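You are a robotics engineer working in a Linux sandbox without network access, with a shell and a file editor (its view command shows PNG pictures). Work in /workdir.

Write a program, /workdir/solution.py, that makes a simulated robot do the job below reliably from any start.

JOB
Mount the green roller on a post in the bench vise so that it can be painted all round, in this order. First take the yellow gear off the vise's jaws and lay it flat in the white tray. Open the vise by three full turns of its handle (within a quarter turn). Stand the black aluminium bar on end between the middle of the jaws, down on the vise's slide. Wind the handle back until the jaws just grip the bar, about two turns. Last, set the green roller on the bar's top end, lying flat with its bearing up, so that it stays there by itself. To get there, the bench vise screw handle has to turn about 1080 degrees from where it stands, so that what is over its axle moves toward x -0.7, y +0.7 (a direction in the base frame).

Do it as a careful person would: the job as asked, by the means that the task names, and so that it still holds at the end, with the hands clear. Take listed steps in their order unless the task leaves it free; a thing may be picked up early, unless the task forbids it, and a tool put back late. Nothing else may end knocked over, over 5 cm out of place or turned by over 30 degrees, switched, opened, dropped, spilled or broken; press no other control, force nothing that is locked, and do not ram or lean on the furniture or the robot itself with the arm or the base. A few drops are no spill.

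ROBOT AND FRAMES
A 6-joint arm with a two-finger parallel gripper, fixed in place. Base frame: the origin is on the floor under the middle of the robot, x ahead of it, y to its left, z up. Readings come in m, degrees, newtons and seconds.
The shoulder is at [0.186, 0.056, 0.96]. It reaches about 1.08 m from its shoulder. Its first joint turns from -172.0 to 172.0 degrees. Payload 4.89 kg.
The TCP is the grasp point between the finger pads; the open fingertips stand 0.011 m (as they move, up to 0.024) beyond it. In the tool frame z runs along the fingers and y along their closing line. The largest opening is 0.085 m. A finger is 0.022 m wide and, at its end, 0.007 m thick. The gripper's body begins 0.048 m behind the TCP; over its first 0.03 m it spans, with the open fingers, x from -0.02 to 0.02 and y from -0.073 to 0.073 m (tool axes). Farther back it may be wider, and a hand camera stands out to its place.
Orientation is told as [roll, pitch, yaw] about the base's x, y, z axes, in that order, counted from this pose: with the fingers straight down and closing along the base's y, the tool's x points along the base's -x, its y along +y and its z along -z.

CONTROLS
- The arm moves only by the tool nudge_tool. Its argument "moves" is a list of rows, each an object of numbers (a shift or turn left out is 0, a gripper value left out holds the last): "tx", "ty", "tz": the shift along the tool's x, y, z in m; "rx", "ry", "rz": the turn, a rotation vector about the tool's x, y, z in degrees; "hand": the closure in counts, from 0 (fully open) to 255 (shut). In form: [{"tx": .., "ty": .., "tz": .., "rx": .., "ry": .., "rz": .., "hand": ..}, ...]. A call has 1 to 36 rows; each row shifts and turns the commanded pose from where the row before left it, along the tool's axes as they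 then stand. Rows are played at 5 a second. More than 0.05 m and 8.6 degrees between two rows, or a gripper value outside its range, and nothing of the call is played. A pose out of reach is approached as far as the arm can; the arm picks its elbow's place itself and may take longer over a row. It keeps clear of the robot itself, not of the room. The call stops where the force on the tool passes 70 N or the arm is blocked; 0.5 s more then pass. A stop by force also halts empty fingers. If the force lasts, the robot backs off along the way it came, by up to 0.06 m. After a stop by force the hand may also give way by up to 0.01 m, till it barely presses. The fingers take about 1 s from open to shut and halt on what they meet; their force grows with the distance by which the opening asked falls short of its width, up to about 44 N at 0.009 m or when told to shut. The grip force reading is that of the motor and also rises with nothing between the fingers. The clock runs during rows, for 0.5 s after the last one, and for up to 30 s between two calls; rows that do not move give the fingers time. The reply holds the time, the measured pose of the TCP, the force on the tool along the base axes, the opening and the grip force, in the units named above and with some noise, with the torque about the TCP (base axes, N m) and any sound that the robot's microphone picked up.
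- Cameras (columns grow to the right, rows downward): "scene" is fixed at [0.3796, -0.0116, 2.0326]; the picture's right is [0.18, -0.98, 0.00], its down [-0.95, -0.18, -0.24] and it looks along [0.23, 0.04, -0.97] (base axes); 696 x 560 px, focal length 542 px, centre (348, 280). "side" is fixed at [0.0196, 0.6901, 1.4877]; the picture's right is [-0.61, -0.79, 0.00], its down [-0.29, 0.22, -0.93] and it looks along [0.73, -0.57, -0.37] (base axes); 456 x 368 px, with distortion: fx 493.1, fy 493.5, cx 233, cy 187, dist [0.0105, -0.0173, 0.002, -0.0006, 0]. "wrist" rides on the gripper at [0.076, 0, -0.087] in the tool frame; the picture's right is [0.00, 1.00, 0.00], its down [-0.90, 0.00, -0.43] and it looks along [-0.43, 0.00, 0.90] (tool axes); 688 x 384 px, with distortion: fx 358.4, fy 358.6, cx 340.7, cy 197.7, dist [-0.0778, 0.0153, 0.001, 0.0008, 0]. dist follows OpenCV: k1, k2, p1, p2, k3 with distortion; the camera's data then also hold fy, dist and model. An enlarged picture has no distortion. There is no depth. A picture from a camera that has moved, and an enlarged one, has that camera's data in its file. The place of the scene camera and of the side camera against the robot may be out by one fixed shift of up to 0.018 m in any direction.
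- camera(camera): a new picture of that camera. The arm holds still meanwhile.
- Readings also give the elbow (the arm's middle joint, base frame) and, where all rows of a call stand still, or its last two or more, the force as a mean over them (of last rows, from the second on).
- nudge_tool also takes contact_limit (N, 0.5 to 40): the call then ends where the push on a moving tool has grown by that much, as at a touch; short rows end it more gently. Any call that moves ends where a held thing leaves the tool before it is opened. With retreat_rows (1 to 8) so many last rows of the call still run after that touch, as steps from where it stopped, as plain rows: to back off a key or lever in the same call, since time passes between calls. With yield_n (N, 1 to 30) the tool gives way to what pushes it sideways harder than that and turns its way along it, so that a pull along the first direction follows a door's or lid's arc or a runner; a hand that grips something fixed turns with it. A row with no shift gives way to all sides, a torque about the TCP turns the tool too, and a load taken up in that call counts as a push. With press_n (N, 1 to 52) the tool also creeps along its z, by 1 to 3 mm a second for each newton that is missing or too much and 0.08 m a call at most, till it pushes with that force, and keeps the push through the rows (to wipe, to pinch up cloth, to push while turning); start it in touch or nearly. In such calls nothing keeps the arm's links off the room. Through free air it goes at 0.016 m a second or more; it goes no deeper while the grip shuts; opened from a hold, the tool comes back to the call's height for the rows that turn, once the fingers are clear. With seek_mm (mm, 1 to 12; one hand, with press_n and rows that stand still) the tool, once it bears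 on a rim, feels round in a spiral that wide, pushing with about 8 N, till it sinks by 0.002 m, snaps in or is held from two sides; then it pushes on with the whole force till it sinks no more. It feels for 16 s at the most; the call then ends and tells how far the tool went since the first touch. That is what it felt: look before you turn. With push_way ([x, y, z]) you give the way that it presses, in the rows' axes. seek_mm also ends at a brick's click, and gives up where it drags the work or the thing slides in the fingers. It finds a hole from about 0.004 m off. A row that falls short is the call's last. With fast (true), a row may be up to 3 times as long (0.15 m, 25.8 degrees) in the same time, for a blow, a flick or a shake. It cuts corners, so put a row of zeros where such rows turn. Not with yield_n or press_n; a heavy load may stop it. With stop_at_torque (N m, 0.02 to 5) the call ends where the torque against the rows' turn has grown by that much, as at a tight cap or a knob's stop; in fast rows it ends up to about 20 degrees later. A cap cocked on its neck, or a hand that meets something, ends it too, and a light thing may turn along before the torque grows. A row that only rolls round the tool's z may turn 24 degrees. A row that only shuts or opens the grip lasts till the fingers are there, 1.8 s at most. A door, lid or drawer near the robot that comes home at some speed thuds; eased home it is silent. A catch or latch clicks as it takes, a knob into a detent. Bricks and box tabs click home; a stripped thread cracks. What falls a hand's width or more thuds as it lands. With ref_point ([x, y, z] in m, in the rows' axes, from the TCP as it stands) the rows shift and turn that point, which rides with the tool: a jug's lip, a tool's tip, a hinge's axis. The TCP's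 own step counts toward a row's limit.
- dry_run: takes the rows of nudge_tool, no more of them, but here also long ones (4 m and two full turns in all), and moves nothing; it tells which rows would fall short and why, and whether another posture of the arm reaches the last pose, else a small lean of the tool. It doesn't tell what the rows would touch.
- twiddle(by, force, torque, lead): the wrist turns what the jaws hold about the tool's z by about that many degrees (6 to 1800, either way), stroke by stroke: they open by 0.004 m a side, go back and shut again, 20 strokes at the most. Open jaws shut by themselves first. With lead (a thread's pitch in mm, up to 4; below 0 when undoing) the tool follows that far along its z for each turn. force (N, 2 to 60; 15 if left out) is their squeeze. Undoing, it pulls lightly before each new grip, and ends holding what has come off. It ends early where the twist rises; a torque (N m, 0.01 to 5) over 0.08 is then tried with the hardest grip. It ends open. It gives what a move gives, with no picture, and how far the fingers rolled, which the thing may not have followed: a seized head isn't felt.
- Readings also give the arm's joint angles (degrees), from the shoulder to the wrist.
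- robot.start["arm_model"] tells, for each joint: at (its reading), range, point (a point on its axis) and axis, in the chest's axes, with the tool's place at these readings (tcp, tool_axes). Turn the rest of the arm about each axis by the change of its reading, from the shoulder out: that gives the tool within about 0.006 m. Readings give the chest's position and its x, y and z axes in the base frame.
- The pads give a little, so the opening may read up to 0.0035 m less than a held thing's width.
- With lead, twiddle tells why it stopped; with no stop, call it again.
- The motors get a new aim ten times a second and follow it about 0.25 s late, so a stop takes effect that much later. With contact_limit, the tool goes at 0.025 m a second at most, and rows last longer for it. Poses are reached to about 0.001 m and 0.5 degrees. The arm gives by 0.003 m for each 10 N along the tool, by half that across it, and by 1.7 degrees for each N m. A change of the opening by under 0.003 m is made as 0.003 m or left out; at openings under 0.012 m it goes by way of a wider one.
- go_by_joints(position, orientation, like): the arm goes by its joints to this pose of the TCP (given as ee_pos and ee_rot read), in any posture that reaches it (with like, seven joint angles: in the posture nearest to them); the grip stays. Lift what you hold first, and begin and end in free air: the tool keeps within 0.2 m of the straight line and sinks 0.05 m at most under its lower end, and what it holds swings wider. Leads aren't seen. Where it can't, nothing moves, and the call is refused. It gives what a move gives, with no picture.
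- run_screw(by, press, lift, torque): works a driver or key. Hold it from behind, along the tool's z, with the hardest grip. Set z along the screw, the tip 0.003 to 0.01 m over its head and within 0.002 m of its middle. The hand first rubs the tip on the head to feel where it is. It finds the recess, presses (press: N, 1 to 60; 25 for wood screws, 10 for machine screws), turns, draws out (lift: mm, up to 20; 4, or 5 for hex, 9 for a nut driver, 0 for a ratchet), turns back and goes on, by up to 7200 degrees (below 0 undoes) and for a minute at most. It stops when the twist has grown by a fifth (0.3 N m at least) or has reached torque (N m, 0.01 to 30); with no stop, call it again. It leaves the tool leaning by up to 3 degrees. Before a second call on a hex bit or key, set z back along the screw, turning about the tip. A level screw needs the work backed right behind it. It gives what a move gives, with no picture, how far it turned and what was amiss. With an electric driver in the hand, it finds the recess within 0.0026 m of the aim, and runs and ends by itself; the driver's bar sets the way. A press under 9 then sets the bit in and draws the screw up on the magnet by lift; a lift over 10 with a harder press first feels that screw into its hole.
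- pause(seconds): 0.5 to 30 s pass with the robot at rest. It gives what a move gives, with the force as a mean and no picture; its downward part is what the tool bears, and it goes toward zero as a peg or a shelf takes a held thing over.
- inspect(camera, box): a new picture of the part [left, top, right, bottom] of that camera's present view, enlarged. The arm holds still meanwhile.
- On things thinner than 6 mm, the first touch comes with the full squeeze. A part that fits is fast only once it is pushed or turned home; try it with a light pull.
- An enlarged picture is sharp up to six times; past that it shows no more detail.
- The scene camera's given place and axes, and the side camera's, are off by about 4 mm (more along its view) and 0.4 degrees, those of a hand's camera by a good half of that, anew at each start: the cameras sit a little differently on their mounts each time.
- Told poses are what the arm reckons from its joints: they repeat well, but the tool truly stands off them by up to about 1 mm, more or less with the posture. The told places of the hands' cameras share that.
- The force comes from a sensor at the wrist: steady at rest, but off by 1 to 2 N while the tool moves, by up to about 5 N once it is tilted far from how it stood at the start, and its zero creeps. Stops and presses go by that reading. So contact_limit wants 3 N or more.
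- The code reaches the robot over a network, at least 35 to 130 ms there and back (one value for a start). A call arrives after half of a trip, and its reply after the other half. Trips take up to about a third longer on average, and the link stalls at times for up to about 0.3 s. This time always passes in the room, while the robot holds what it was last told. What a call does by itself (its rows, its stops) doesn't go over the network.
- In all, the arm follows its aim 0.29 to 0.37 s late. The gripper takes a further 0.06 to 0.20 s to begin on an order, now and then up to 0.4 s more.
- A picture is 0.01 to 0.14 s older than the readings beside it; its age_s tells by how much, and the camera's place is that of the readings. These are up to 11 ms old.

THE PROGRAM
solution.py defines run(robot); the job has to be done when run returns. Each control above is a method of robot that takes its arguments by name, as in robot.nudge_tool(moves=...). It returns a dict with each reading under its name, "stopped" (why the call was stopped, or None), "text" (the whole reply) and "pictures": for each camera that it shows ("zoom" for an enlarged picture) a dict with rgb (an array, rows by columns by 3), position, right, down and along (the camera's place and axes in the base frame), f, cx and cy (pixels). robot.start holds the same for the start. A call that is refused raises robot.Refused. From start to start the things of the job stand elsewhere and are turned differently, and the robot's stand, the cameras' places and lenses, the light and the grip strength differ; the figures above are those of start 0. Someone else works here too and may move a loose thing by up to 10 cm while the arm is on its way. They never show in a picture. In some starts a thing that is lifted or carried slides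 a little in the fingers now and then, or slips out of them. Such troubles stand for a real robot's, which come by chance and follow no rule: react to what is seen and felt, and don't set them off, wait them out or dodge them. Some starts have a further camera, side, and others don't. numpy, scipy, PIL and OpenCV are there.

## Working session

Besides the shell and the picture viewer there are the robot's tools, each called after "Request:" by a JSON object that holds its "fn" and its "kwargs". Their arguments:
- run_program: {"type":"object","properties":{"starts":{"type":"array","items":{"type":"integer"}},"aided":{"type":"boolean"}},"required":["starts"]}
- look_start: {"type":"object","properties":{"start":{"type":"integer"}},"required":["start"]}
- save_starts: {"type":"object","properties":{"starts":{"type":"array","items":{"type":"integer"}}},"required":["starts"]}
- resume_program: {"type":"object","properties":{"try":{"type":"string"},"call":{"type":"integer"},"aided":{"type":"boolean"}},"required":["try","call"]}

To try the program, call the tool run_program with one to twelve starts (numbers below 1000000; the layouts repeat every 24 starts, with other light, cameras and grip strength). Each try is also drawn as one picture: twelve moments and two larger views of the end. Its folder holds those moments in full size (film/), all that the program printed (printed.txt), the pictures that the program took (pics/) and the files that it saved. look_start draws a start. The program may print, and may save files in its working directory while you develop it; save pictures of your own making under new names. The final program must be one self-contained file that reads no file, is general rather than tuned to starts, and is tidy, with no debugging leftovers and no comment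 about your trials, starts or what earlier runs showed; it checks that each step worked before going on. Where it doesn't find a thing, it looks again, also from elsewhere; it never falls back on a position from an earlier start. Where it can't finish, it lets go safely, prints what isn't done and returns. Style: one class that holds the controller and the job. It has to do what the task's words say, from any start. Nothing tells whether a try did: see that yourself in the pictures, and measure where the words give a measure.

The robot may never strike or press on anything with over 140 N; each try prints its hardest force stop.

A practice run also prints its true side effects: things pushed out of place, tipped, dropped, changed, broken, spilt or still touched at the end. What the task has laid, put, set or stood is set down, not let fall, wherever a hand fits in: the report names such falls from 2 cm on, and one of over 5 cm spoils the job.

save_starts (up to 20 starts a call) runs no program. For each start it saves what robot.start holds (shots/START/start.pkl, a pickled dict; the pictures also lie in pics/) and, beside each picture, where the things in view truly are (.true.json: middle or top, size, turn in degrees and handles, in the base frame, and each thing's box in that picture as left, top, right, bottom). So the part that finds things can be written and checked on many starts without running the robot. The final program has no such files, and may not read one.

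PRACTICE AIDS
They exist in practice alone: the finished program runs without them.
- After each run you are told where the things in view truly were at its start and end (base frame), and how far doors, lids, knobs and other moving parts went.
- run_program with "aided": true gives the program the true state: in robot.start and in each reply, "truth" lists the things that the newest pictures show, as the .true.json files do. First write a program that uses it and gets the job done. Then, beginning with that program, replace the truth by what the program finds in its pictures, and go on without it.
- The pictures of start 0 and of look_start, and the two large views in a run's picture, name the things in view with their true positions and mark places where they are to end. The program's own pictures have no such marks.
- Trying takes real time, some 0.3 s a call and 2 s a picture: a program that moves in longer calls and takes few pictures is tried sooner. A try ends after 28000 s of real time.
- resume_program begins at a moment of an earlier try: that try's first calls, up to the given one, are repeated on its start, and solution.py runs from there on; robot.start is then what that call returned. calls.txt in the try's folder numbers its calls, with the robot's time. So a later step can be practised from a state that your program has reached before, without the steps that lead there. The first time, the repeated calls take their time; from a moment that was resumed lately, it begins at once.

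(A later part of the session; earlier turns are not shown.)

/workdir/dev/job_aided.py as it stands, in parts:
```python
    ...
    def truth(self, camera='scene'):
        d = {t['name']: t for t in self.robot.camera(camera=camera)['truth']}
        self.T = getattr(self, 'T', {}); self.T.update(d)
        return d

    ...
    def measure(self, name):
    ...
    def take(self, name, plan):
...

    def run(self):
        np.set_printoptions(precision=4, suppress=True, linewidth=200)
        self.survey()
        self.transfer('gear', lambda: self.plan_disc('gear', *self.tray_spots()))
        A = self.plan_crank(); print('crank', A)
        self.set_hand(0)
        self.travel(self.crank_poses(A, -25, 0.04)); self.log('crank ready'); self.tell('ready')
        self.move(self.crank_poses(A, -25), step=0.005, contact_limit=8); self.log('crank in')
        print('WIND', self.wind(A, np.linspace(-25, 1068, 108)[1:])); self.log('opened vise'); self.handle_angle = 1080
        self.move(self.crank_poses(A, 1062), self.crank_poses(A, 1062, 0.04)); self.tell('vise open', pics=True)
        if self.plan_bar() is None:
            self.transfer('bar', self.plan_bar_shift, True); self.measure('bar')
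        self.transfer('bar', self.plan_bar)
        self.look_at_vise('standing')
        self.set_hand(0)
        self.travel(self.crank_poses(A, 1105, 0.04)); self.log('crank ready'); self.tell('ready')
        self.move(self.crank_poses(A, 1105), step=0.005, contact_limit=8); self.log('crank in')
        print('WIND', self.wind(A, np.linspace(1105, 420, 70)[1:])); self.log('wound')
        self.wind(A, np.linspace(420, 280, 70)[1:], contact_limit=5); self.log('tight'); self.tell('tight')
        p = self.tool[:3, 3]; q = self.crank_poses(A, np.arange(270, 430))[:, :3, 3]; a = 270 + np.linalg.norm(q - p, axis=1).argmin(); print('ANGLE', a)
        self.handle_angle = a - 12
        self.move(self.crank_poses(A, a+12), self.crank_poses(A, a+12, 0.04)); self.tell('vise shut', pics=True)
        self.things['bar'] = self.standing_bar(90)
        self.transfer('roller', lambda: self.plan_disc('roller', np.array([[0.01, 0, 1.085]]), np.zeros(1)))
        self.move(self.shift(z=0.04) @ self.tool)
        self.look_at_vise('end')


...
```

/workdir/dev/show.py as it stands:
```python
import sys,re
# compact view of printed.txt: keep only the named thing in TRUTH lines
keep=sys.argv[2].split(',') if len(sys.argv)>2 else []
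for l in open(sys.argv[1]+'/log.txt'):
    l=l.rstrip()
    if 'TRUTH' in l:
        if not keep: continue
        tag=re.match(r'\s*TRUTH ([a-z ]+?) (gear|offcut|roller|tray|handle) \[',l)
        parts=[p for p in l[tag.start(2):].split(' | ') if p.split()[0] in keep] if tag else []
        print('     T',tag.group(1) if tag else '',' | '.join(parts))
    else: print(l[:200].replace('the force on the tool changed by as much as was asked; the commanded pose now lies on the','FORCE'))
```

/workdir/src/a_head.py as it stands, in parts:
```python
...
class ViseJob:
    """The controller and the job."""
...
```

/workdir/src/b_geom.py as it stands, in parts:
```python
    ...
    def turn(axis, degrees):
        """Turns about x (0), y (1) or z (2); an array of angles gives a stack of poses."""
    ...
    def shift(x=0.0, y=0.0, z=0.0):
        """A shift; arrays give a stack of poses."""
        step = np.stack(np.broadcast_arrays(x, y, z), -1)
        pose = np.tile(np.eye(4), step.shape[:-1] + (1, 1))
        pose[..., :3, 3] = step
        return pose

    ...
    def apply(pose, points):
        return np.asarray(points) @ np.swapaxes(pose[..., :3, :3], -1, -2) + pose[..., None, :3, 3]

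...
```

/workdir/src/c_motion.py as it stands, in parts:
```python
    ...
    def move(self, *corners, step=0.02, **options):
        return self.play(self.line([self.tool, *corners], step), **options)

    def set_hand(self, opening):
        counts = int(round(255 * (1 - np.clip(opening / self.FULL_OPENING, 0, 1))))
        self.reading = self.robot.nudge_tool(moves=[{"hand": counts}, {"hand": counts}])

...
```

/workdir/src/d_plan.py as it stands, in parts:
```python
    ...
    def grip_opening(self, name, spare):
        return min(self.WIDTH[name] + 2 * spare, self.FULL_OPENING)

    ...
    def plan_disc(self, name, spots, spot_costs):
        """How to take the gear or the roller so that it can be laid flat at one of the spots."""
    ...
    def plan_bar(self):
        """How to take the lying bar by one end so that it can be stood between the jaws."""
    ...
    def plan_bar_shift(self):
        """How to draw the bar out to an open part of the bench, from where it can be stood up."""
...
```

Request:
{"fn": "run_program", "kwargs": {"starts": [1,4,12,17,20,5], "aided": true}}

```text
start 1: the program ran to its end; ended at 244 s after 140 calls; force stops 0; side effects: none; picture: runs/011_start1/film.png
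truly, at the start (base frame, m): printed gear middle [0.32, -0.6, 1.051], turned 180.0 degrees; flake tray top [0.93, -0.605, 0.889], turned -90.0 degrees; bench vise screw handle middle [0.236, -0.595, 0.927], turned to 360.0 degrees (shut -1080.0, open 5400.0); profile offcut middle [0.587, -0.613, 0.895], turned 138.0 degrees; bench vise jaws top [0.317, -0.595, 0.977], turned 180.0 degrees; printed roller middle [0.81, -0.6, 0.893], turned 180.0 degrees
truly, at the end (base frame, m): printed gear middle [0.928, -0.615, 0.898], turned -144.0 degrees; flake tray top [0.93, -0.605, 0.889], turned -90.0 degrees; bench vise screw handle middle [0.233, -0.571, 0.934], turned to 685.7 degrees (shut -1080.0, open 5400.0); profile offcut middle [0.313, -0.601, 1.025], turned 90.0 degrees; bench vise jaws top [0.317, -0.595, 0.977], turned 180.0 degrees; printed roller middle [0.312, -0.596, 1.093], turned 135.0 degrees; second printed roller bearing middle [0.312, -0.596, 1.104], slid to 0.0 (shut 0.0, open 0.006); bench vise jaw middle [0.34, -0.595, 0.965], slid to 0.0076 (shut -0.012, open 0.06); green-trim printer print button middle [0.471, -0.867, 1.296], slid to -0.0 (shut 0.0, open 0.003); test cube middle [0.565, -0.775, 0.973], turned -170.0 degrees; green-trim printer home button middle [0.498, -0.867, 1.296], slid to -0.0 (shut 0.0, open 0.003); green-trim printer unload button middle [0.525, -0.867, 1.296], slid to -0.0 (shut 0.0, open 0.003); green-trim printer print head middle [0.595, -0.834, 1.103], slid to 0.0 (shut -0.08, open 0.14); green-trim printer bed middle [0.565, -0.805, 0.954], slid to -0.0 (shut -0.02, open 0.12); green-trim printer load button middle [0.552, -0.867, 1.296], slid to -0.0 (shut 0.0, open 0.003)
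truly, parts that move: bench vise screw handle turns from -1080 (shut) to 5400 (open) degrees: 360 at the start, 360 to 1439.9 on the way, 685.7 at the end; bench vise jaw slides from -12 (shut) to 60 (open) mm: 4 at the start, 4 to 16 on the way, 7.6 at the end; green-trim printer print button slides from 0 (shut) to 3 (open) mm: -0 at the start, -0 to -0 on the way, -0 at the end; green-trim printer home button slides from 0 (shut) to 3 (open) mm: -0 at the start, -0 to -0 on the way, -0 at the end; green-trim printer unload button slides from 0 (shut) to 3 (open) mm: -0 at the start, -0 to -0 on the way, -0 at the end; green-trim printer print head slides from -80 (shut) to 140 (open) mm: 0 at the start, 0 to 0 on the way, 0 at the end; green-trim printer load button slides from 0 (shut) to 3 (open) mm: -0 at the start, -0 to -0 on the way, -0 at the end; green-trim printer bed slides from -20 (shut) to 120 (open) mm: -0 at the start, -0 to -0 on the way, -0 at the end
WIND None
MOVED bar [0.0535 0.0347 0.    ] [0. 0. 1.]
WIND None
ANGLE 334

start 4: the program ran to its end; ended at 236 s after 140 calls; force stops 0; side effects: none; picture: runs/011_start4/film.png
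truly, at the start (base frame, m): printed gear middle [0.474, -0.658, 1.051], turned -135.0 degrees; flake tray top [0.968, -0.161, 0.889], turned 152.0 degrees; bench vise screw handle middle [0.411, -0.713, 0.927], turned to 360.0 degrees (shut -1080.0, open 5400.0); profile offcut middle [0.673, -0.462, 0.895], turned 144.0 degrees; bench vise jaws top [0.468, -0.656, 0.977], turned -135.0 degrees; printed roller middle [0.82, -0.311, 0.893], turned -135.0 degrees
truly, at the end (base frame, m): printed gear middle [0.968, -0.161, 0.898], turned -89.0 degrees; flake tray top [0.968, -0.161, 0.889], turned 152.0 degrees; bench vise screw handle middle [0.391, -0.698, 0.934], turned to 685.6 degrees (shut -1080.0, open 5400.0); profile offcut middle [0.466, -0.66, 1.025], turned -45.0 degrees; bench vise jaws top [0.468, -0.656, 0.977], turned -135.0 degrees; printed roller middle [0.465, -0.659, 1.093], turned -173.0 degrees; second printed roller bearing middle [0.465, -0.659, 1.104], slid to 0.0 (shut 0.0, open 0.006); bench vise jaw middle [0.485, -0.639, 0.965], slid to 0.0076 (shut -0.012, open 0.06); green-trim printer print button middle [0.769, -0.739, 1.296], slid to -0.0 (shut 0.0, open 0.003); green-trim printer home button middle [0.788, -0.72, 1.296], slid to -0.0 (shut 0.0, open 0.003); green-trim printer unload button middle [0.807, -0.701, 1.296], slid to -0.0 (shut 0.0, open 0.003); test cube middle [0.771, -0.608, 0.973], turned -125.0 degrees; green-trim printer load button middle [0.826, -0.682, 1.296], slid to -0.0 (shut 0.0, open 0.003); green-trim printer print head middle [0.834, -0.629, 1.103], slid to 0.0 (shut -0.08, open 0.14); green-trim printer heat button middle [0.845, -0.663, 1.296], slid to -0.0 (shut 0.0, open 0.003); green-trim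 printer bed middle [0.792, -0.629, 0.954], slid to -0.0 (shut -0.02, open 0.12)
truly, parts that move: bench vise screw handle turns from -1080 (shut) to 5400 (open) degrees: 360 at the start, 360 to 1439.7 on the way, 685.6 at the end; bench vise jaw slides from -12 (shut) to 60 (open) mm: 4 at the start, 4 to 16 on the way, 7.6 at the end; green-trim printer print button slides from 0 (shut) to 3 (open) mm: -0 at the start, -0 to -0 on the way, -0 at the end; green-trim printer home button slides from 0 (shut) to 3 (open) mm: -0 at the start, -0 to -0 on the way, -0 at the end; green-trim printer unload button slides from 0 (shut) to 3 (open) mm: -0 at the start, -0 to -0 on the way, -0 at the end; green-trim printer print head slides from -80 (shut) to 140 (open) mm: 0 at the start, 0 to 0 on the way, 0 at the end; green-trim printer load button slides from 0 (shut) to 3 (open) mm: -0 at the start, -0 to -0 on the way, -0 at the end; green-trim printer bed slides from -20 (shut) to 120 (open) mm: -0 at the start, -0 to -0 on the way, -0 at the end
WIND None
LOST time: 106.1
MOVED bar [-0.0458 -0.0844  0.    ] [ 0.  0. -0.]
WIND None
ANGLE 335

start 12: the program ran to its end; ended at 266 s after 154 calls; force stops 0; side effects: roller tipped; roller on the floor; roller was dropped, not set down; picture: runs/011_start12/film.png
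truly, at the start (base frame, m): printed gear middle [0.27, -0.5, 1.051], turned 180.0 degrees; flake tray top [0.88, -0.505, 0.889], turned -90.0 degrees; bench vise screw handle middle [0.186, -0.495, 0.927], turned to 360.0 degrees (shut -1080.0, open 5400.0); profile offcut middle [0.522, -0.524, 0.895], turned 146.0 degrees; printed roller middle [0.76, -0.5, 0.893], turned 180.0 degrees; bench vise jaw middle [0.294, -0.495, 0.965], slid to 0.004 (shut -0.012, open 0.06)
truly, at the end (base frame, m): printed gear middle [0.88, -0.505, 0.898], turned -128.0 degrees; flake tray top [0.88, -0.505, 0.889], turned -90.0 degrees; bench vise screw handle middle [0.183, -0.483, 0.929], turned to 703.3 degrees (shut -1080.0, open 5400.0); profile offcut middle [0.263, -0.496, 1.025], turned 0.0 degrees; printed roller middle [0.344, -0.306, 0.014], turned -43.0 degrees; bench vise jaw middle [0.29, -0.495, 0.965], slid to 0.0078 (shut -0.012, open 0.06); test cube middle [0.515, -0.675, 0.973], turned -170.0 degrees; green-trim printer print button middle [0.421, -0.767, 1.296], slid to -0.0 (shut 0.0, open 0.003); green-trim printer print head middle [0.545, -0.734, 1.103], slid to 0.0 (shut -0.08, open 0.14); green-trim printer home button middle [0.448, -0.767, 1.296], slid to -0.0 (shut 0.0, open 0.003); green-trim printer unload button middle [0.475, -0.767, 1.296], slid to -0.0 (shut 0.0, open 0.003); green-trim printer bed middle [0.515, -0.705, 0.954], slid to -0.0 (shut -0.02, open 0.12); green-trim printer load button middle [0.502, -0.767, 1.296], slid to -0.0 (shut 0.0, open 0.003); green-trim printer gantry middle [0.565, -0.756, 1.1], slid to -0.0 (shut -0.09, open 0.095); green-trim printer heat button middle [0.529, -0.767, 1.296], slid to -0.0 (shut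 0.0, open 0.003); green-trim printer power switch middle [0.326, -0.845, 0.96], turned to -12.0 degrees (shut -12.0, open 12.0)
truly, parts that move: bench vise screw handle turns from -1080 (shut) to 5400 (open) degrees: 360 at the start, 360 to 1441.2 on the way, 703.3 at the end; bench vise jaw slides from -12 (shut) to 60 (open) mm: 4 at the start, 4 to 16 on the way, 7.8 at the end; green-trim printer print button slides from 0 (shut) to 3 (open) mm: -0 at the start, -0 to -0 on the way, -0 at the end; green-trim printer home button slides from 0 (shut) to 3 (open) mm: -0 at the start, -0 to -0 on the way, -0 at the end; green-trim printer unload button slides from 0 (shut) to 3 (open) mm: -0 at the start, -0 to -0 on the way, -0 at the end; green-trim printer print head slides from -80 (shut) to 140 (open) mm: 0 at the start, 0 to 0 on the way, 0 at the end; green-trim printer load button slides from 0 (shut) to 3 (open) mm: -0 at the start, -0 to -0 on the way, -0 at the end; green-trim printer bed slides from -20 (shut) to 120 (open) mm: -0 at the start, -0 to -0 on the way, -0 at the end
WIND None
WIND None
ANGLE 357
MOVED roller [-0.067 -0.022  0.   ] [0. 0. 0.]
LOST time: 237.3
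LOST time: 261.4
Traceback (most recent call last):
TypeError: cannot unpack non-iterable NoneType object

start 17: the program ran to its end; ended at 197 s after 101 calls; force stops 0; side effects: none; picture: runs/011_start17/film.png
truly, at the start (base frame, m): printed gear middle [0.22, -0.75, 1.051], turned -180.0 degrees; flake tray top [0.83, -0.755, 0.889], turned -90.0 degrees; bench vise screw handle middle [0.137, -0.745, 0.927], turned to 360.0 degrees (shut -1080.0, open 5400.0); profile offcut middle [0.461, -0.72, 0.895], turned -6.0 degrees; printed roller middle [0.71, -0.75, 0.893], turned -180.0 degrees
truly, at the end (base frame, m): printed gear middle [0.818, -0.753, 0.898], turned -143.0 degrees; flake tray top [0.83, -0.755, 0.889], turned -90.0 degrees; bench vise screw handle middle [0.133, -0.721, 0.934], turned to 685.7 degrees (shut -1080.0, open 5400.0); profile offcut middle [0.213, -0.744, 1.025], turned -90.0 degrees; printed roller middle [0.214, -0.745, 1.093], turned 113.0 degrees; second printed roller bearing middle [0.214, -0.745, 1.104], slid to 0.0 (shut 0.0, open 0.006); bench vise jaw middle [0.241, -0.745, 0.965], slid to 0.0076 (shut -0.012, open 0.06); green-trim printer print button middle [0.371, -1.017, 1.296], slid to -0.0 (shut 0.0, open 0.003); green-trim printer home button middle [0.398, -1.017, 1.296], slid to -0.0 (shut 0.0, open 0.003); green-trim printer unload button middle [0.425, -1.017, 1.296], slid to -0.0 (shut 0.0, open 0.003); test cube middle [0.465, -0.925, 0.973], turned -170.0 degrees; green-trim printer print head middle [0.495, -0.984, 1.103], slid to 0.0 (shut -0.08, open 0.14); green-trim printer load button middle [0.452, -1.017, 1.296], slid to -0.0 (shut 0.0, open 0.003); green-trim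 printer heat button middle [0.479, -1.017, 1.296], slid to -0.0 (shut 0.0, open 0.003); green-trim printer bed middle [0.465, -0.955, 0.954], slid to -0.0 (shut -0.02, open 0.12); green-trim printer gantry middle [0.516, -1.006, 1.1], slid to -0.0 (shut -0.09, open 0.095)
truly, parts that move: bench vise screw handle turns from -1080 (shut) to 5400 (open) degrees: 360 at the start, 360 to 1439.8 on the way, 685.7 at the end; bench vise jaw slides from -12 (shut) to 60 (open) mm: 4 at the start, 4 to 16 on the way, 7.6 at the end; green-trim printer print button slides from 0 (shut) to 3 (open) mm: -0 at the start, -0 to -0 on the way, -0 at the end; green-trim printer home button slides from 0 (shut) to 3 (open) mm: -0 at the start, -0 to -0 on the way, -0 at the end; green-trim printer unload button slides from 0 (shut) to 3 (open) mm: -0 at the start, -0 to -0 on the way, -0 at the end; green-trim printer print head slides from -80 (shut) to 140 (open) mm: 0 at the start, 0 to 0 on the way, 0 at the end; green-trim printer load button slides from 0 (shut) to 3 (open) mm: -0 at the start, -0 to -0 on the way, -0 at the end; green-trim printer bed slides from -20 (shut) to 120 (open) mm: -0 at the start, -0 to -0 on the way, -0 at the end
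WIND None
WIND None
ANGLE 334

start 20: the program ran to its end; ended at 204 s after 104 calls; force stops 0; side effects: none; picture: runs/011_start20/film.png
truly, at the start (base frame, m): printed gear middle [0.42, -0.45, 1.051], turned -180.0 degrees; flake tray top [1.048, -0.438, 0.889], turned -97.0 degrees; bench vise screw handle middle [0.337, -0.445, 0.927], turned to 360.0 degrees (shut -1080.0, open 5400.0); profile offcut middle [0.76, -0.425, 0.895], turned 42.0 degrees; bench vise jaws top [0.417, -0.445, 0.977], turned -180.0 degrees; printed roller middle [0.91, -0.45, 0.893], turned -180.0 degrees; bench vise jaw middle [0.444, -0.445, 0.965], slid to 0.004 (shut -0.012, open 0.06)
truly, at the end (base frame, m): printed gear middle [1.033, -0.437, 0.898], turned -90.0 degrees; flake tray top [1.048, -0.438, 0.889], turned -97.0 degrees; bench vise screw handle middle [0.333, -0.42, 0.935], turned to 685.0 degrees (shut -1080.0, open 5400.0); profile offcut middle [0.413, -0.449, 1.025], turned 90.0 degrees; bench vise jaws top [0.417, -0.445, 0.977], turned -180.0 degrees; printed roller middle [0.413, -0.445, 1.093], turned 135.0 degrees; second printed roller bearing middle [0.413, -0.445, 1.104], slid to 0.0 (shut 0.0, open 0.006); bench vise jaw middle [0.441, -0.445, 0.965], slid to 0.0076 (shut -0.012, open 0.06); green-trim printer print button middle [0.571, -0.717, 1.296], slid to -0.0 (shut 0.0, open 0.003); test cube middle [0.665, -0.625, 0.973], turned -170.0 degrees; green-trim printer home button middle [0.598, -0.717, 1.296], slid to -0.0 (shut 0.0, open 0.003); green-trim printer unload button middle [0.625, -0.717, 1.296], slid to -0.0 (shut 0.0, open 0.003); green-trim printer print head middle [0.695, -0.684, 1.103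], slid to 0.0 (shut -0.08, open 0.14); green-trim printer bed middle [0.665, -0.655, 0.954], slid to -0.0 (shut -0.02, open 0.12); green-trim printer load button middle [0.652, -0.717, 1.296], slid to -0.0 (shut 0.0, open 0.003)
truly, parts that move: bench vise screw handle turns from -1080 (shut) to 5400 (open) degrees: 360 at the start, 360 to 1440.6 on the way, 685 at the end; bench vise jaw slides from -12 (shut) to 60 (open) mm: 4 at the start, 4 to 16 on the way, 7.6 at the end; green-trim printer print button slides from 0 (shut) to 3 (open) mm: -0 at the start, -0 to -0 on the way, -0 at the end; green-trim printer home button slides from 0 (shut) to 3 (open) mm: -0 at the start, -0 to -0 on the way, -0 at the end; green-trim printer unload button slides from 0 (shut) to 3 (open) mm: -0 at the start, -0 to -0 on the way, -0 at the end; green-trim printer print head slides from -80 (shut) to 140 (open) mm: 0 at the start, 0 to 0 on the way, 0 at the end; green-trim printer load button slides from 0 (shut) to 3 (open) mm: -0 at the start, -0 to -0 on the way, -0 at the end; green-trim printer bed slides from -20 (shut) to 120 (open) mm: -0 at the start, -0 to -0 on the way, -0 at the end
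WIND None
WIND None
ANGLE 337

start 5: the program ran to its end; ended at 226 s after 115 calls; force stops 0; side effects: roller tipped; roller was dropped, not set down; picture: runs/011_start5/film.png
truly, at the start (base frame, m): printed gear middle [0.37, -0.5, 1.051], turned 180.0 degrees; flake tray top [0.98, -0.505, 0.889], turned -90.0 degrees; bench vise screw handle middle [0.286, -0.495, 0.927], turned to 360.0 degrees (shut -1080.0, open 5400.0); profile offcut middle [0.77, -0.515, 0.895], turned -70.0 degrees; bench vise jaws top [0.367, -0.495, 0.977], turned 180.0 degrees; printed roller middle [0.86, -0.5, 0.893], turned 180.0 degrees; bench vise jaw middle [0.394, -0.495, 0.965], slid to 0.004 (shut -0.012, open 0.06)
truly, at the end (base frame, m): printed gear middle [0.981, -0.505, 0.898], turned -98.0 degrees; flake tray top [0.98, -0.505, 0.889], turned -90.0 degrees; bench vise screw handle middle [0.283, -0.486, 0.928], turned to 708.0 degrees (shut -1080.0, open 5400.0); profile offcut middle [0.36, -0.6, 0.895], turned 110.0 degrees; bench vise jaws top [0.367, -0.495, 0.977], turned 180.0 degrees; printed roller middle [0.622, -0.51, 0.899], turned 40.0 degrees; bench vise jaw middle [0.39, -0.495, 0.965], slid to 0.0079 (shut -0.012, open 0.06); green-trim printer print button middle [0.521, -0.767, 1.296], slid to -0.0 (shut 0.0, open 0.003); green-trim printer home button middle [0.548, -0.767, 1.296], slid to -0.0 (shut 0.0, open 0.003); green-trim printer unload button middle [0.575, -0.767, 1.296], slid to -0.0 (shut 0.0, open 0.003); test cube middle [0.615, -0.675, 0.973], turned -170.0 degrees; second printed roller bearing middle [0.622, -0.51, 0.888], slid to 0.0 (shut 0.0, open 0.006); green-trim printer print head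 middle [0.645, -0.734, 1.103], slid to 0.0 (shut -0.08, open 0.14); green-trim printer load button middle [0.602, -0.767, 1.296], slid to -0.0 (shut 0.0, open 0.003); green-trim printer heat button middle [0.629, -0.767, 1.296], slid to -0.0 (shut 0.0, open 0.003); green-trim printer bed middle [0.615, -0.705, 0.954], slid to -0.0 (shut -0.02, open 0.12)
truly, parts that move: bench vise screw handle turns from -1080 (shut) to 5400 (open) degrees: 360 at the start, 360 to 1442.2 on the way, 708 at the end; bench vise jaw slides from -12 (shut) to 60 (open) mm: 4 at the start, 4 to 16 on the way, 7.9 at the end; green-trim printer print button slides from 0 (shut) to 3 (open) mm: -0 at the start, -0 to -0 on the way, -0 at the end; green-trim printer home button slides from 0 (shut) to 3 (open) mm: -0 at the start, -0 to -0 on the way, -0 at the end; green-trim printer unload button slides from 0 (shut) to 3 (open) mm: -0 at the start, -0 to -0 on the way, -0 at the end; green-trim printer print head slides from -80 (shut) to 140 (open) mm: 0 at the start, 0 to 0 on the way, 0 at the end; green-trim printer load button slides from 0 (shut) to 3 (open) mm: -0 at the start, -0 to -0 on the way, -0 at the end; green-trim printer bed slides from -20 (shut) to 120 (open) mm: -0 at the start, -0 to -0 on the way, -0 at the end
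WIND None
WIND None
ANGLE 363
MOVED roller [-0.089  0.029  0.   ] [0. 0. 0.]
```

```bash
cd /workdir; python3 dev/show.py runs/011_start5 offcut,roller | sed -n '/opened vise/,$p' | cut -c1-230; echo; python3 dev/show.py runs/011_start12 roller | sed -n '/wound/,$p' | grep -v "^ee_\|^cont\|^mom\|^joint\|^elbow\|^chest" | cut -c1-200
```

```text
[77.9] opened vise | F [ 3.5 -3.8 -6.9] gap 0.0 32.4 None
     T vise open offcut [-0.3967  0.02    0.895 ] yaw 110 tilt 0  | roller [-0.4867  0.005   0.893 ] yaw 0 tilt 0 
[94.5] at view | F [ 1.   1.8 -0.2] gap 0.0853 0.0 None
     T measure bar offcut [-0.3967  0.02    0.895 ] yaw 110 tilt 0  | roller [-0.4867  0.005   0.893 ] yaw 0 tilt 0 
[97.6] above | F [-0.   0.9  0.6] gap 0.0444 0.0 None
     T above offcut [-0.3967  0.02    0.895 ] yaw 110 tilt 0  | roller [-0.4867  0.005   0.893 ] yaw 0 tilt 0 
[99.9] down (array([-0.0002, -0.0003,  0.0004]), array([0., 0., 0.])) | F [1.  1.8 0.7] gap 0.0444 0.0 None
[101.8] shut (array([-0.0001, -0.0003,  0.0004]), array([0., 0., 0.])) | F [0.5 2.1 0.9] gap 0.02 39.5 None
     T gripped offcut [-0.3977  0.02    0.895 ] yaw 110 tilt 0  INHAND [ 0.0276 -0.0007  0.0452] [0.885, 0.905] | roller [-0.4867  0.005   0.893 ] yaw 0 tilt 0 
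[103.6] lifted | F [0.7 1.  0.3] gap 0.02 39.7 None
     T lifted offcut [-0.3967  0.02    0.954 ] yaw 110 tilt 0  INHAND [ 0.0273 -0.      0.0448] [0.944, 0.964] | roller [-0.4867  0.005   0.893 ] yaw 0 tilt 0 
[115.2] carried | F [-0.   1.1  0.8] gap 0.02 39.9 None
     T carried offcut [0.0143 0.003  1.115 ] yaw 88 tilt 96  INHAND [ 0.0258 -0.      0.0485] [1.054, 1.175] | roller [-0.4867  0.005   0.893 ] yaw 0 tilt 0 
[119.6] near (array([-0.0046, -0.0001, -0.003 ]), array([ 0.1069, -0.2004,  0.2562])) | F [1.6 1.1 1.9] gap 0.02 39.8 None
[122.0] touch [0.0002 0.0006 0.0016] | F [1.4 1.4 3. ] gap 0.02 39.6 stopped in row 9: FORCE row's line, as far alon
     T touch offcut [0.0143 0.005  1.026 ] yaw 91 tilt 96  INHAND [ 0.0251 -0.0001  0.0489] [0.965, 1.086] | roller [-0.4867  0.005   0.893 ] yaw 0 tilt 0 
[123.5] opened | F [1.3 1.1 2.4] gap 0.0441 0.0 None
     T opened offcut [0.0133 0.105  0.895 ] yaw -70 tilt 90  | roller [-0.4867  0.005   0.893 ] yaw 0 tilt 0 
[125.2] left | F [-0.   0.9  0.1] gap 0.0441 0.1 None
     T left offcut [0.0133 0.105  0.895 ] yaw -70 tilt 90  | roller [-0.4867  0.005   0.893 ] yaw 0 tilt 0 
     T standing offcut [0.0133 0.105  0.895 ] yaw -70 tilt 90  | roller [-0.4867  0.005   0.893 ] yaw 0 tilt 0 
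[136.7] crank ready | F [ 0.  -0.2 -7.7] gap 0.0 28.0 None
     T ready offcut [0.0133 0.105  0.895 ] yaw -70 tilt 90  | roller [-0.4867  0.005   0.893 ] yaw 0 tilt 0 
[139.0] crank in | F [ 0.6 -0.2 -7.2] gap 0.0 27.9 None
WIND None
[154.2] wound | F [-0.9  1.3 -6.7] gap 0.0 28.6 None
[160.8] tight | F [ 0.  -0.9 -8.3] gap 0.0 28.2 stopped in row 30: FORCE row's line, as far along as the tool got
     T tight offcut [0.0133 0.105  0.895 ] yaw -70 tilt 90  | roller [-0.4867  0.005   0.893 ] yaw 0 tilt 0 
ANGLE 363
     T vise shut offcut [0.0133 0.105  0.895 ] yaw -70 tilt 90  | roller [-0.4867  0.005   0.893 ] yaw 0 tilt 0 
[173.4] at view | F [0.7 0.5 0.2] gap 0.0853 0.1 None
     T measure roller offcut [0.0133 0.105  0.895 ] yaw -70 tilt 90  | roller [-0.4867  0.005   0.893 ] yaw 0 tilt 0 
[176.5] above | F [-0.5  0.8  0.2] gap 0.0745 0.0 None
     T above offcut [0.0133 0.105  0.895 ] yaw -70 tilt 90  | roller [-0.3977 -0.024   0.893 ] yaw 2 tilt 0 
[178.8] down (array([-0.0002, -0.0003,  0.0001]), array([-0.,  0., -0.])) | F [0.5 2.  0.5] gap 0.0745 0.1 None
[180.9] shut (array([-0.0004,  0.0001, -0.0017]), array([-0.,  0., -0.])) | F [0.8 1.1 3.9] gap 0.0 32.3 None
[191.5] at view | F [-0.2  1.   0.3] gap 0.0853 0.0 None
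     T measure roller offcut [0.0133 0.105  0.895 ] yaw -70 tilt 90  | roller [-0.3977 -0.024   0.893 ] yaw 2 tilt 0 
MOVED roller [-0.089  0.029  0.   ] [0. 0. 0.]
[198.5] at view | F [-0.8  0.1  0.1] gap 0.0853 0.1 None
     T measure roller offcut [0.0133 0.105  0.895 ] yaw -70 tilt 90  | roller [-0.3977 -0.024   0.893 ] yaw 2 tilt 0 
[201.5] above | F [-1.2  0.3 -0.6] gap 0.0745 0.1 None
     T above offcut [0.0133 0.105  0.895 ] yaw -70 tilt 90  | roller [-0.3977 -0.024   0.893 ] yaw 2 tilt 0 
[203.6] down (array([ 0.0008, -0.0003, -0.0005]), array([-0.1002, -0.0998, -0.2001])) | F [-1.   0.5  0.4] gap 0.0745 0.0 None
[205.5] shut (array([ 0.0009, -0.0002, -0.0007]), array([-0.1002, -0.0998, -0.2001])) | F [-1.1  0.8  0.5] gap 0.0496 38.1 None
     T gripped offcut [0.0133 0.105  0.895 ] yaw -70 tilt 90  | roller [-0.3977 -0.024   0.893 ] yaw 2 tilt 0  INHAND [-0.0009  0.0002  0.0149] [0.885, 0.901]
[206.4] lifted | F [-1.  -0.  -0.8] gap 0.0496 38.5 None
     T lifted offcut [0.0133 0.105  0.895 ] yaw -70 tilt 90  | roller [-0.3987 -0.023   0.904 ] yaw 1 tilt 0  INHAND [-0.0011  0.0003  0.0149] [0.896, 0.912]
[212.0] carried | F [-1.1  0.5 -0.8] gap 0.0487 36.7 None
     T carried offcut [0.0133 0.105  0.895 ] yaw -70 tilt 90  | roller [0.0093 0.001  1.063 ] yaw -34 tilt 0  INHAND [-0.0008 -0.0002  0.0146] [1.055, 1.071]
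[218.9] touch [-0.0011  0.0002 -0.0056] | F [-0.3  0.7 -0.9] gap 0.0487 36.5 None
     T touch offcut [0.0133 0.105  0.895 ] yaw -70 tilt 90  | roller [0.0083 0.001  1.087 ] yaw -34 tilt 0  INHAND [-0.0009  0.0006  0.0146] [1.079, 1.095]
[220.6] opened | F [0.4 0.3 0.1] gap 0.0748 0.0 None
     T opened offcut [0.0133 0.105  0.895 ] yaw -70 tilt 90  | roller [-0.2487  0.015   0.899 ] yaw -140 tilt 180 
[222.3] left | F [-1.   0.5  0.4] gap 0.0748 0.1 None
     T left offcut [0.0133 0.105  0.895 ] yaw -70 tilt 90  | roller [-0.2487  0.015   0.899 ] yaw -140 tilt 180 
     T end offcut [0.0133 0.105  0.895 ] yaw -70 tilt 90  | roller [-0.2487  0.015   0.899 ] yaw -140 tilt 180 

[178.4] wound | F [-2.1  1.6  1.5] gap 0.0 20.3 None
[185.7] tight | F [-1.4  1.1 -0.3] gap 0.0 20.3 stopped in row 33: FORCE row's line, as far along as the tool got
     T tight roller [-0.4867  0.005   0.893 ] yaw 0 tilt 0 
ANGLE 357
     T vise shut roller [-0.4867  0.005   0.893 ] yaw 0 tilt 0 
[202.2] at view | F [ 0.1  0.  -0.4] gap 0.0852 0.1 None
     T measure roller roller [-0.4867  0.005   0.893 ] yaw 0 tilt 0 
[205.5] above | F [ 0.4 -0.1 -0.2] gap 0.0744 0.1 None
     T above roller [-0.4197  0.027   0.893 ] yaw 0 tilt 0 
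[207.8] down (array([-0.0003, -0.0003,  0.    ]), array([ 0.1998, -0.2002, -0.0997])) | F [-0.   0.7  0. ] gap 0.0744 0.1 None
[210.0] shut (array([-0.0003,  0.0003, -0.0016]), array([ 0.0998, -0.2001, -0.0998])) | F [-1.2  0.8  2.1] gap 0.0 23.1 None
[218.2] at view | F [-0.1 -0.5 -0.1] gap 0.0852 0.1 None
     T measure roller roller [-0.4197  0.027   0.893 ] yaw 0 tilt 0 
MOVED roller [-0.067 -0.022  0.   ] [0. 0. 0.]
[225.6] at view | F [-0.6 -0.1  0.3] gap 0.0852 0.1 None
     T measure roller roller [-0.4197  0.027   0.893 ] yaw 0 tilt 0 
[228.9] above | F [ 0.2 -1.   0.7] gap 0.074 0.1 None
     T above roller [-0.4197  0.027   0.893 ] yaw 0 tilt 0 
[231.1] down (array([-0.    , -0.    , -0.0002]), array([ 0.0171, -0.3   , -0.0985])) | F [-0.4  0.1  0.8] gap 0.074 0.1 None
[232.8] shut (array([ 0.0001, -0.0001, -0.0005]), array([ 0.1   , -0.3   ,  0.0003])) | F [-0.3  0.3  0.2] gap 0.0497 30.4 None
     T gripped roller [-0.4197  0.027   0.893 ] yaw 1 tilt 0  INHAND [-0.0015  0.0001  0.0163] [0.885, 0.901]
[233.8] lifted | F [ 0.1 -0.4 -0.1] gap 0.0497 30.6 None
     T lifted roller [-0.4197  0.027   0.904 ] yaw 1 tilt 1  INHAND [-0.0017 -0.0001  0.0164] [0.896, 0.913]
[237.3] carried | F [-0.2  0.3 -0.3] gap 0.0044 1.0 stopped in row 14: the held thing left the tool; the commanded pose is now the measured one
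     T carried roller [-0.2367  0.039   0.893 ] yaw 3 tilt 0  INHAND [-0.0568 -0.0315  0.1017] [0.885, 0.901]
LOST time: 237.3
finger_gap: 0.0044
finger_force: 1.0
stopped in row 14: the held thing left the tool; the commanded pose is now the measured one
     T lost roller [-0.2367  0.039   0.893 ] yaw 3 tilt 0 
     T measure roller roller [-0.2367  0.039   0.893 ] yaw 3 tilt 0 
[247.6] at view | F [0.6 0.3 0.4] gap 0.0852 0.0 None
     T measure roller roller [-0.2367  0.039   0.893 ] yaw 3 tilt 0 
[250.9] above | F [0.7 0.6 0.6] gap 0.074 0.0 None
     T above roller [-0.2367  0.039   0.893 ] yaw 3 tilt 0 
[253.1] down (array([-0.0006,  0.0006,  0.    ]), array([ 0.0002,  0.1   , -0.2   ])) | F [0.5 0.6 0.9] gap 0.074 0.1 None
[255.5] shut (array([-0.0006,  0.0007, -0.0001]), array([ 0.0002,  0.1   , -0.2   ])) | F [0.7 0.8 0.7] gap 0.0488 30.2 None
     T gripped roller [-0.2377  0.039   0.893 ] yaw 3 tilt 0  INHAND [0.0003 0.0003 0.0143] [0.885, 0.901]
[257.9] lifted | F [-0.   0.6 -0.2] gap 0.0484 29.8 None
     T lifted roller [-0.2367  0.038   0.973 ] yaw 0 tilt 1  INHAND [0.0007 0.0006 0.0262] [0.965, 0.981]
[261.4] carried | F [0.5 0.7 0. ] gap 0.0156 1.4 stopped in row 14: the held thing left the tool; the commanded pose is now the measured one
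     T carried roller [-0.2657 -0.047   0.902 ] yaw -102 tilt 156  INHAND [0.0427 0.2263 0.2158] [0.884, 0.92]
LOST time: 261.4
finger_gap: 0.0156
finger_force: 1.4
stopped in row 14: the held thing left the tool; the commanded pose is now the measured one
     T lost roller [-0.0707 -0.189   0.014 ] yaw 137 tilt 180 
     T measure roller roller [-0.0707 -0.189   0.014 ] yaw 137 tilt 180 
Traceback (most recent call last):
  File "solution.py", line 745, in run
    try: ViseJob(robot).run()
         ~~~~~~~~~~~~~~~~~~^^
  File "solution.py", line 737, in run
    self.transfer('roller', lambda: self.plan_disc('roller', np.array([[0.01, 0, 1.085]]), np.zeros(1)))
    ~~~~~~~~~~~~~^^^^^^^^^^^^^^^^^^^^^^^^^^^^^^^^^^^^^^^^^^^^^^^^^^^^^^^^^^^^^^^^^^^^^^^^^^^^^^^^^^^^^^^
  File "solution.py", line 689, in transfer
    grasp, release = self.take(name, plan)
                     ~~~~~~~~~^^^^^^^^^^^^
  File "solution.py", line 665, in take
    grasp, release = plan()
    ^^^^^^^^^^^^^^
TypeError: cannot unpack non-iterable NoneType object
```

View /workdir/runs/011_start5/film.png

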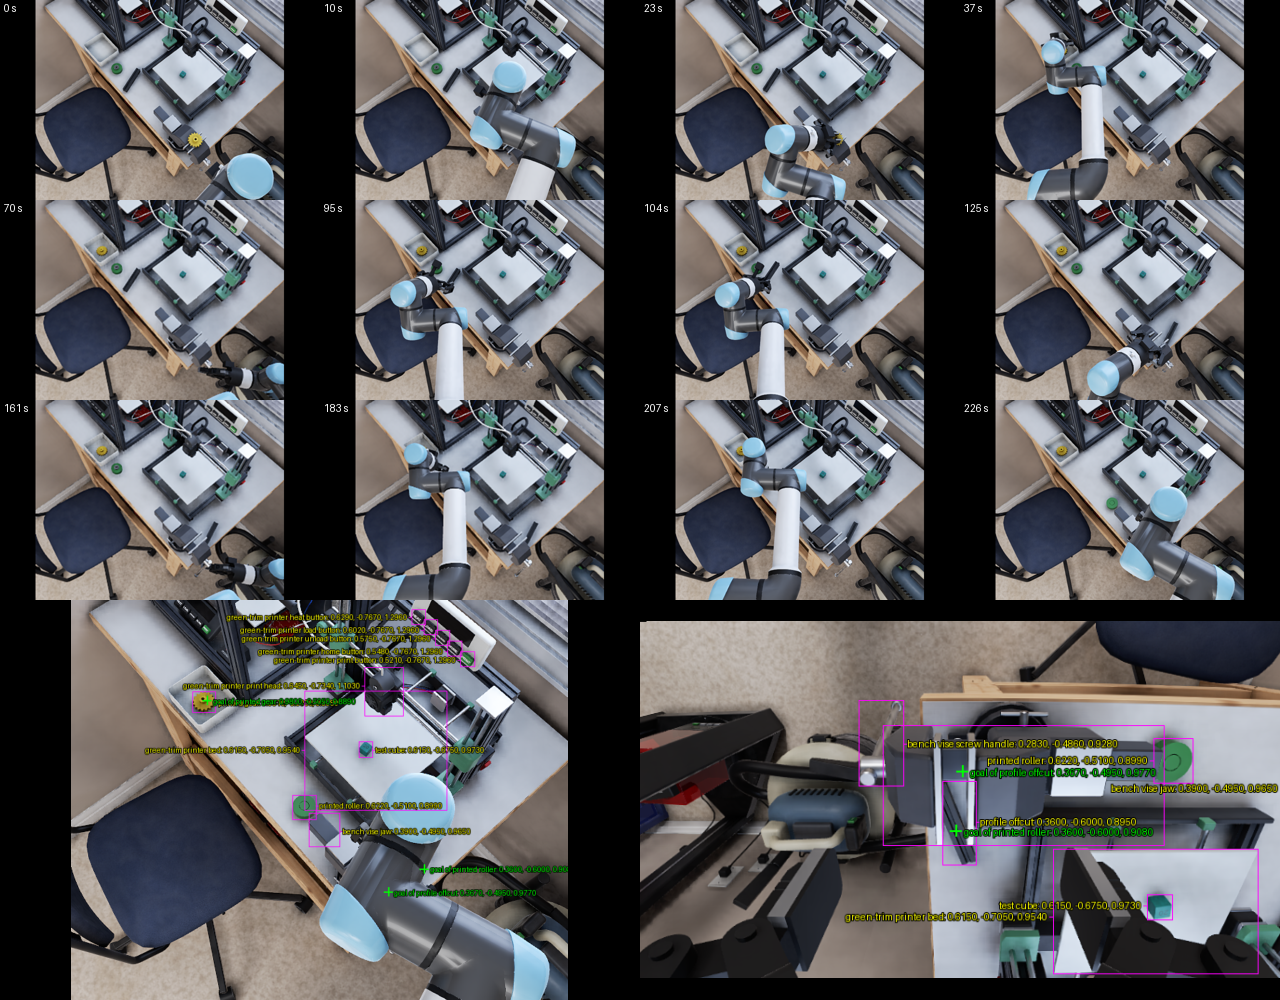

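```bash
cd /workdir; python3 - <<'E'
s=open('dev/job_aided.py').read()
i=s.index("    def run(self):")
s=s[:i]+'''    def inhand(self, name):
        k={'gear':'printed gear','bar':'profile offcut','roller':'printed roller'}[name]
        d={t['name']: t for t in self.reading.get('truth', [])}
        if k not in d: return None
        t=d[k]; p=self.apply(np.linalg.inv(self.tool_in_base), np.array([t['centre']]))[0]
        return np.r_[1000*p, t['tilt'], 1000*self.opening, self.reading['finger_force']]

    def run(self):
        np.set_printoptions(precision=1, suppress=True, linewidth=200)
        self.T = {t['name']: t for t in self.robot.start['truth']}
        self.truth('scene')
        h = self.T['bench vise screw handle']; yaw = np.degrees(np.arctan2(h['axis'][1], h['axis'][0]))
        self.vise = self.shift(*h['pivot'][:2]) @ self.turn(2, yaw) @ self.shift(-0.0823)
        self.measure('all')
        for name in ('roller', 'bar'):
          for rep in range(3):
            plan = (lambda: self.plan_disc('roller', np.array([[0.01, 0, 1.085]]), np.zeros(1))) if name == 'roller' else (lambda: self.plan_bar() or self.plan_bar_shift())
            self.handle_angle = 1080
            grasp, release = self.take(name, plan)
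            self.truth('wrist'); self.reading = self.robot.pause(seconds=0.5)
            last = self.inhand(name); t0 = self.reading['time']; print('E', name, 'grip', last); dist = 0
            for z in [0.02, 0.04, 0.06, 0.08, 0.10, 0.08, 0.06, 0.04, 0.02] * 2 + [0.0]:
                stopped = self.move(self.shift(z=z) @ grasp, step=0.012); now = self.inhand(name); dist += 2
                if now is not None and (np.abs(now - last)[:4].max() > 1.6 or stopped):
                    print('E   t %.1f d %d z %.2f' % (self.reading['time'] - t0, dist, z), now, (stopped or '')[:50]); last = now
                if stopped: break
            self.held = None; self.set_hand(self.grip_opening(name, 0.008)); self.move(self.shift(z=0.04) @ self.tool); self.measure(name)


def run(robot):
    import io, contextlib, traceback
    with open('log.txt', 'w') as f, contextlib.redirect_stdout(f):
        try: ViseJob(robot).run()
        except Exception: traceback.print_exc(file=f)
    print(''.join(l[:150].rstrip() + '\\n' for l in open('log.txt') if l.startswith(('E ', 'Runtime', 'Type'))))
'''
open('dev/job_slide.py','w').write(s)
E
cat src/a_head.py src/b_geom.py src/c_motion.py src/d_plan.py dev/job_slide.py > solution.py
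```

```text
(no output)
```

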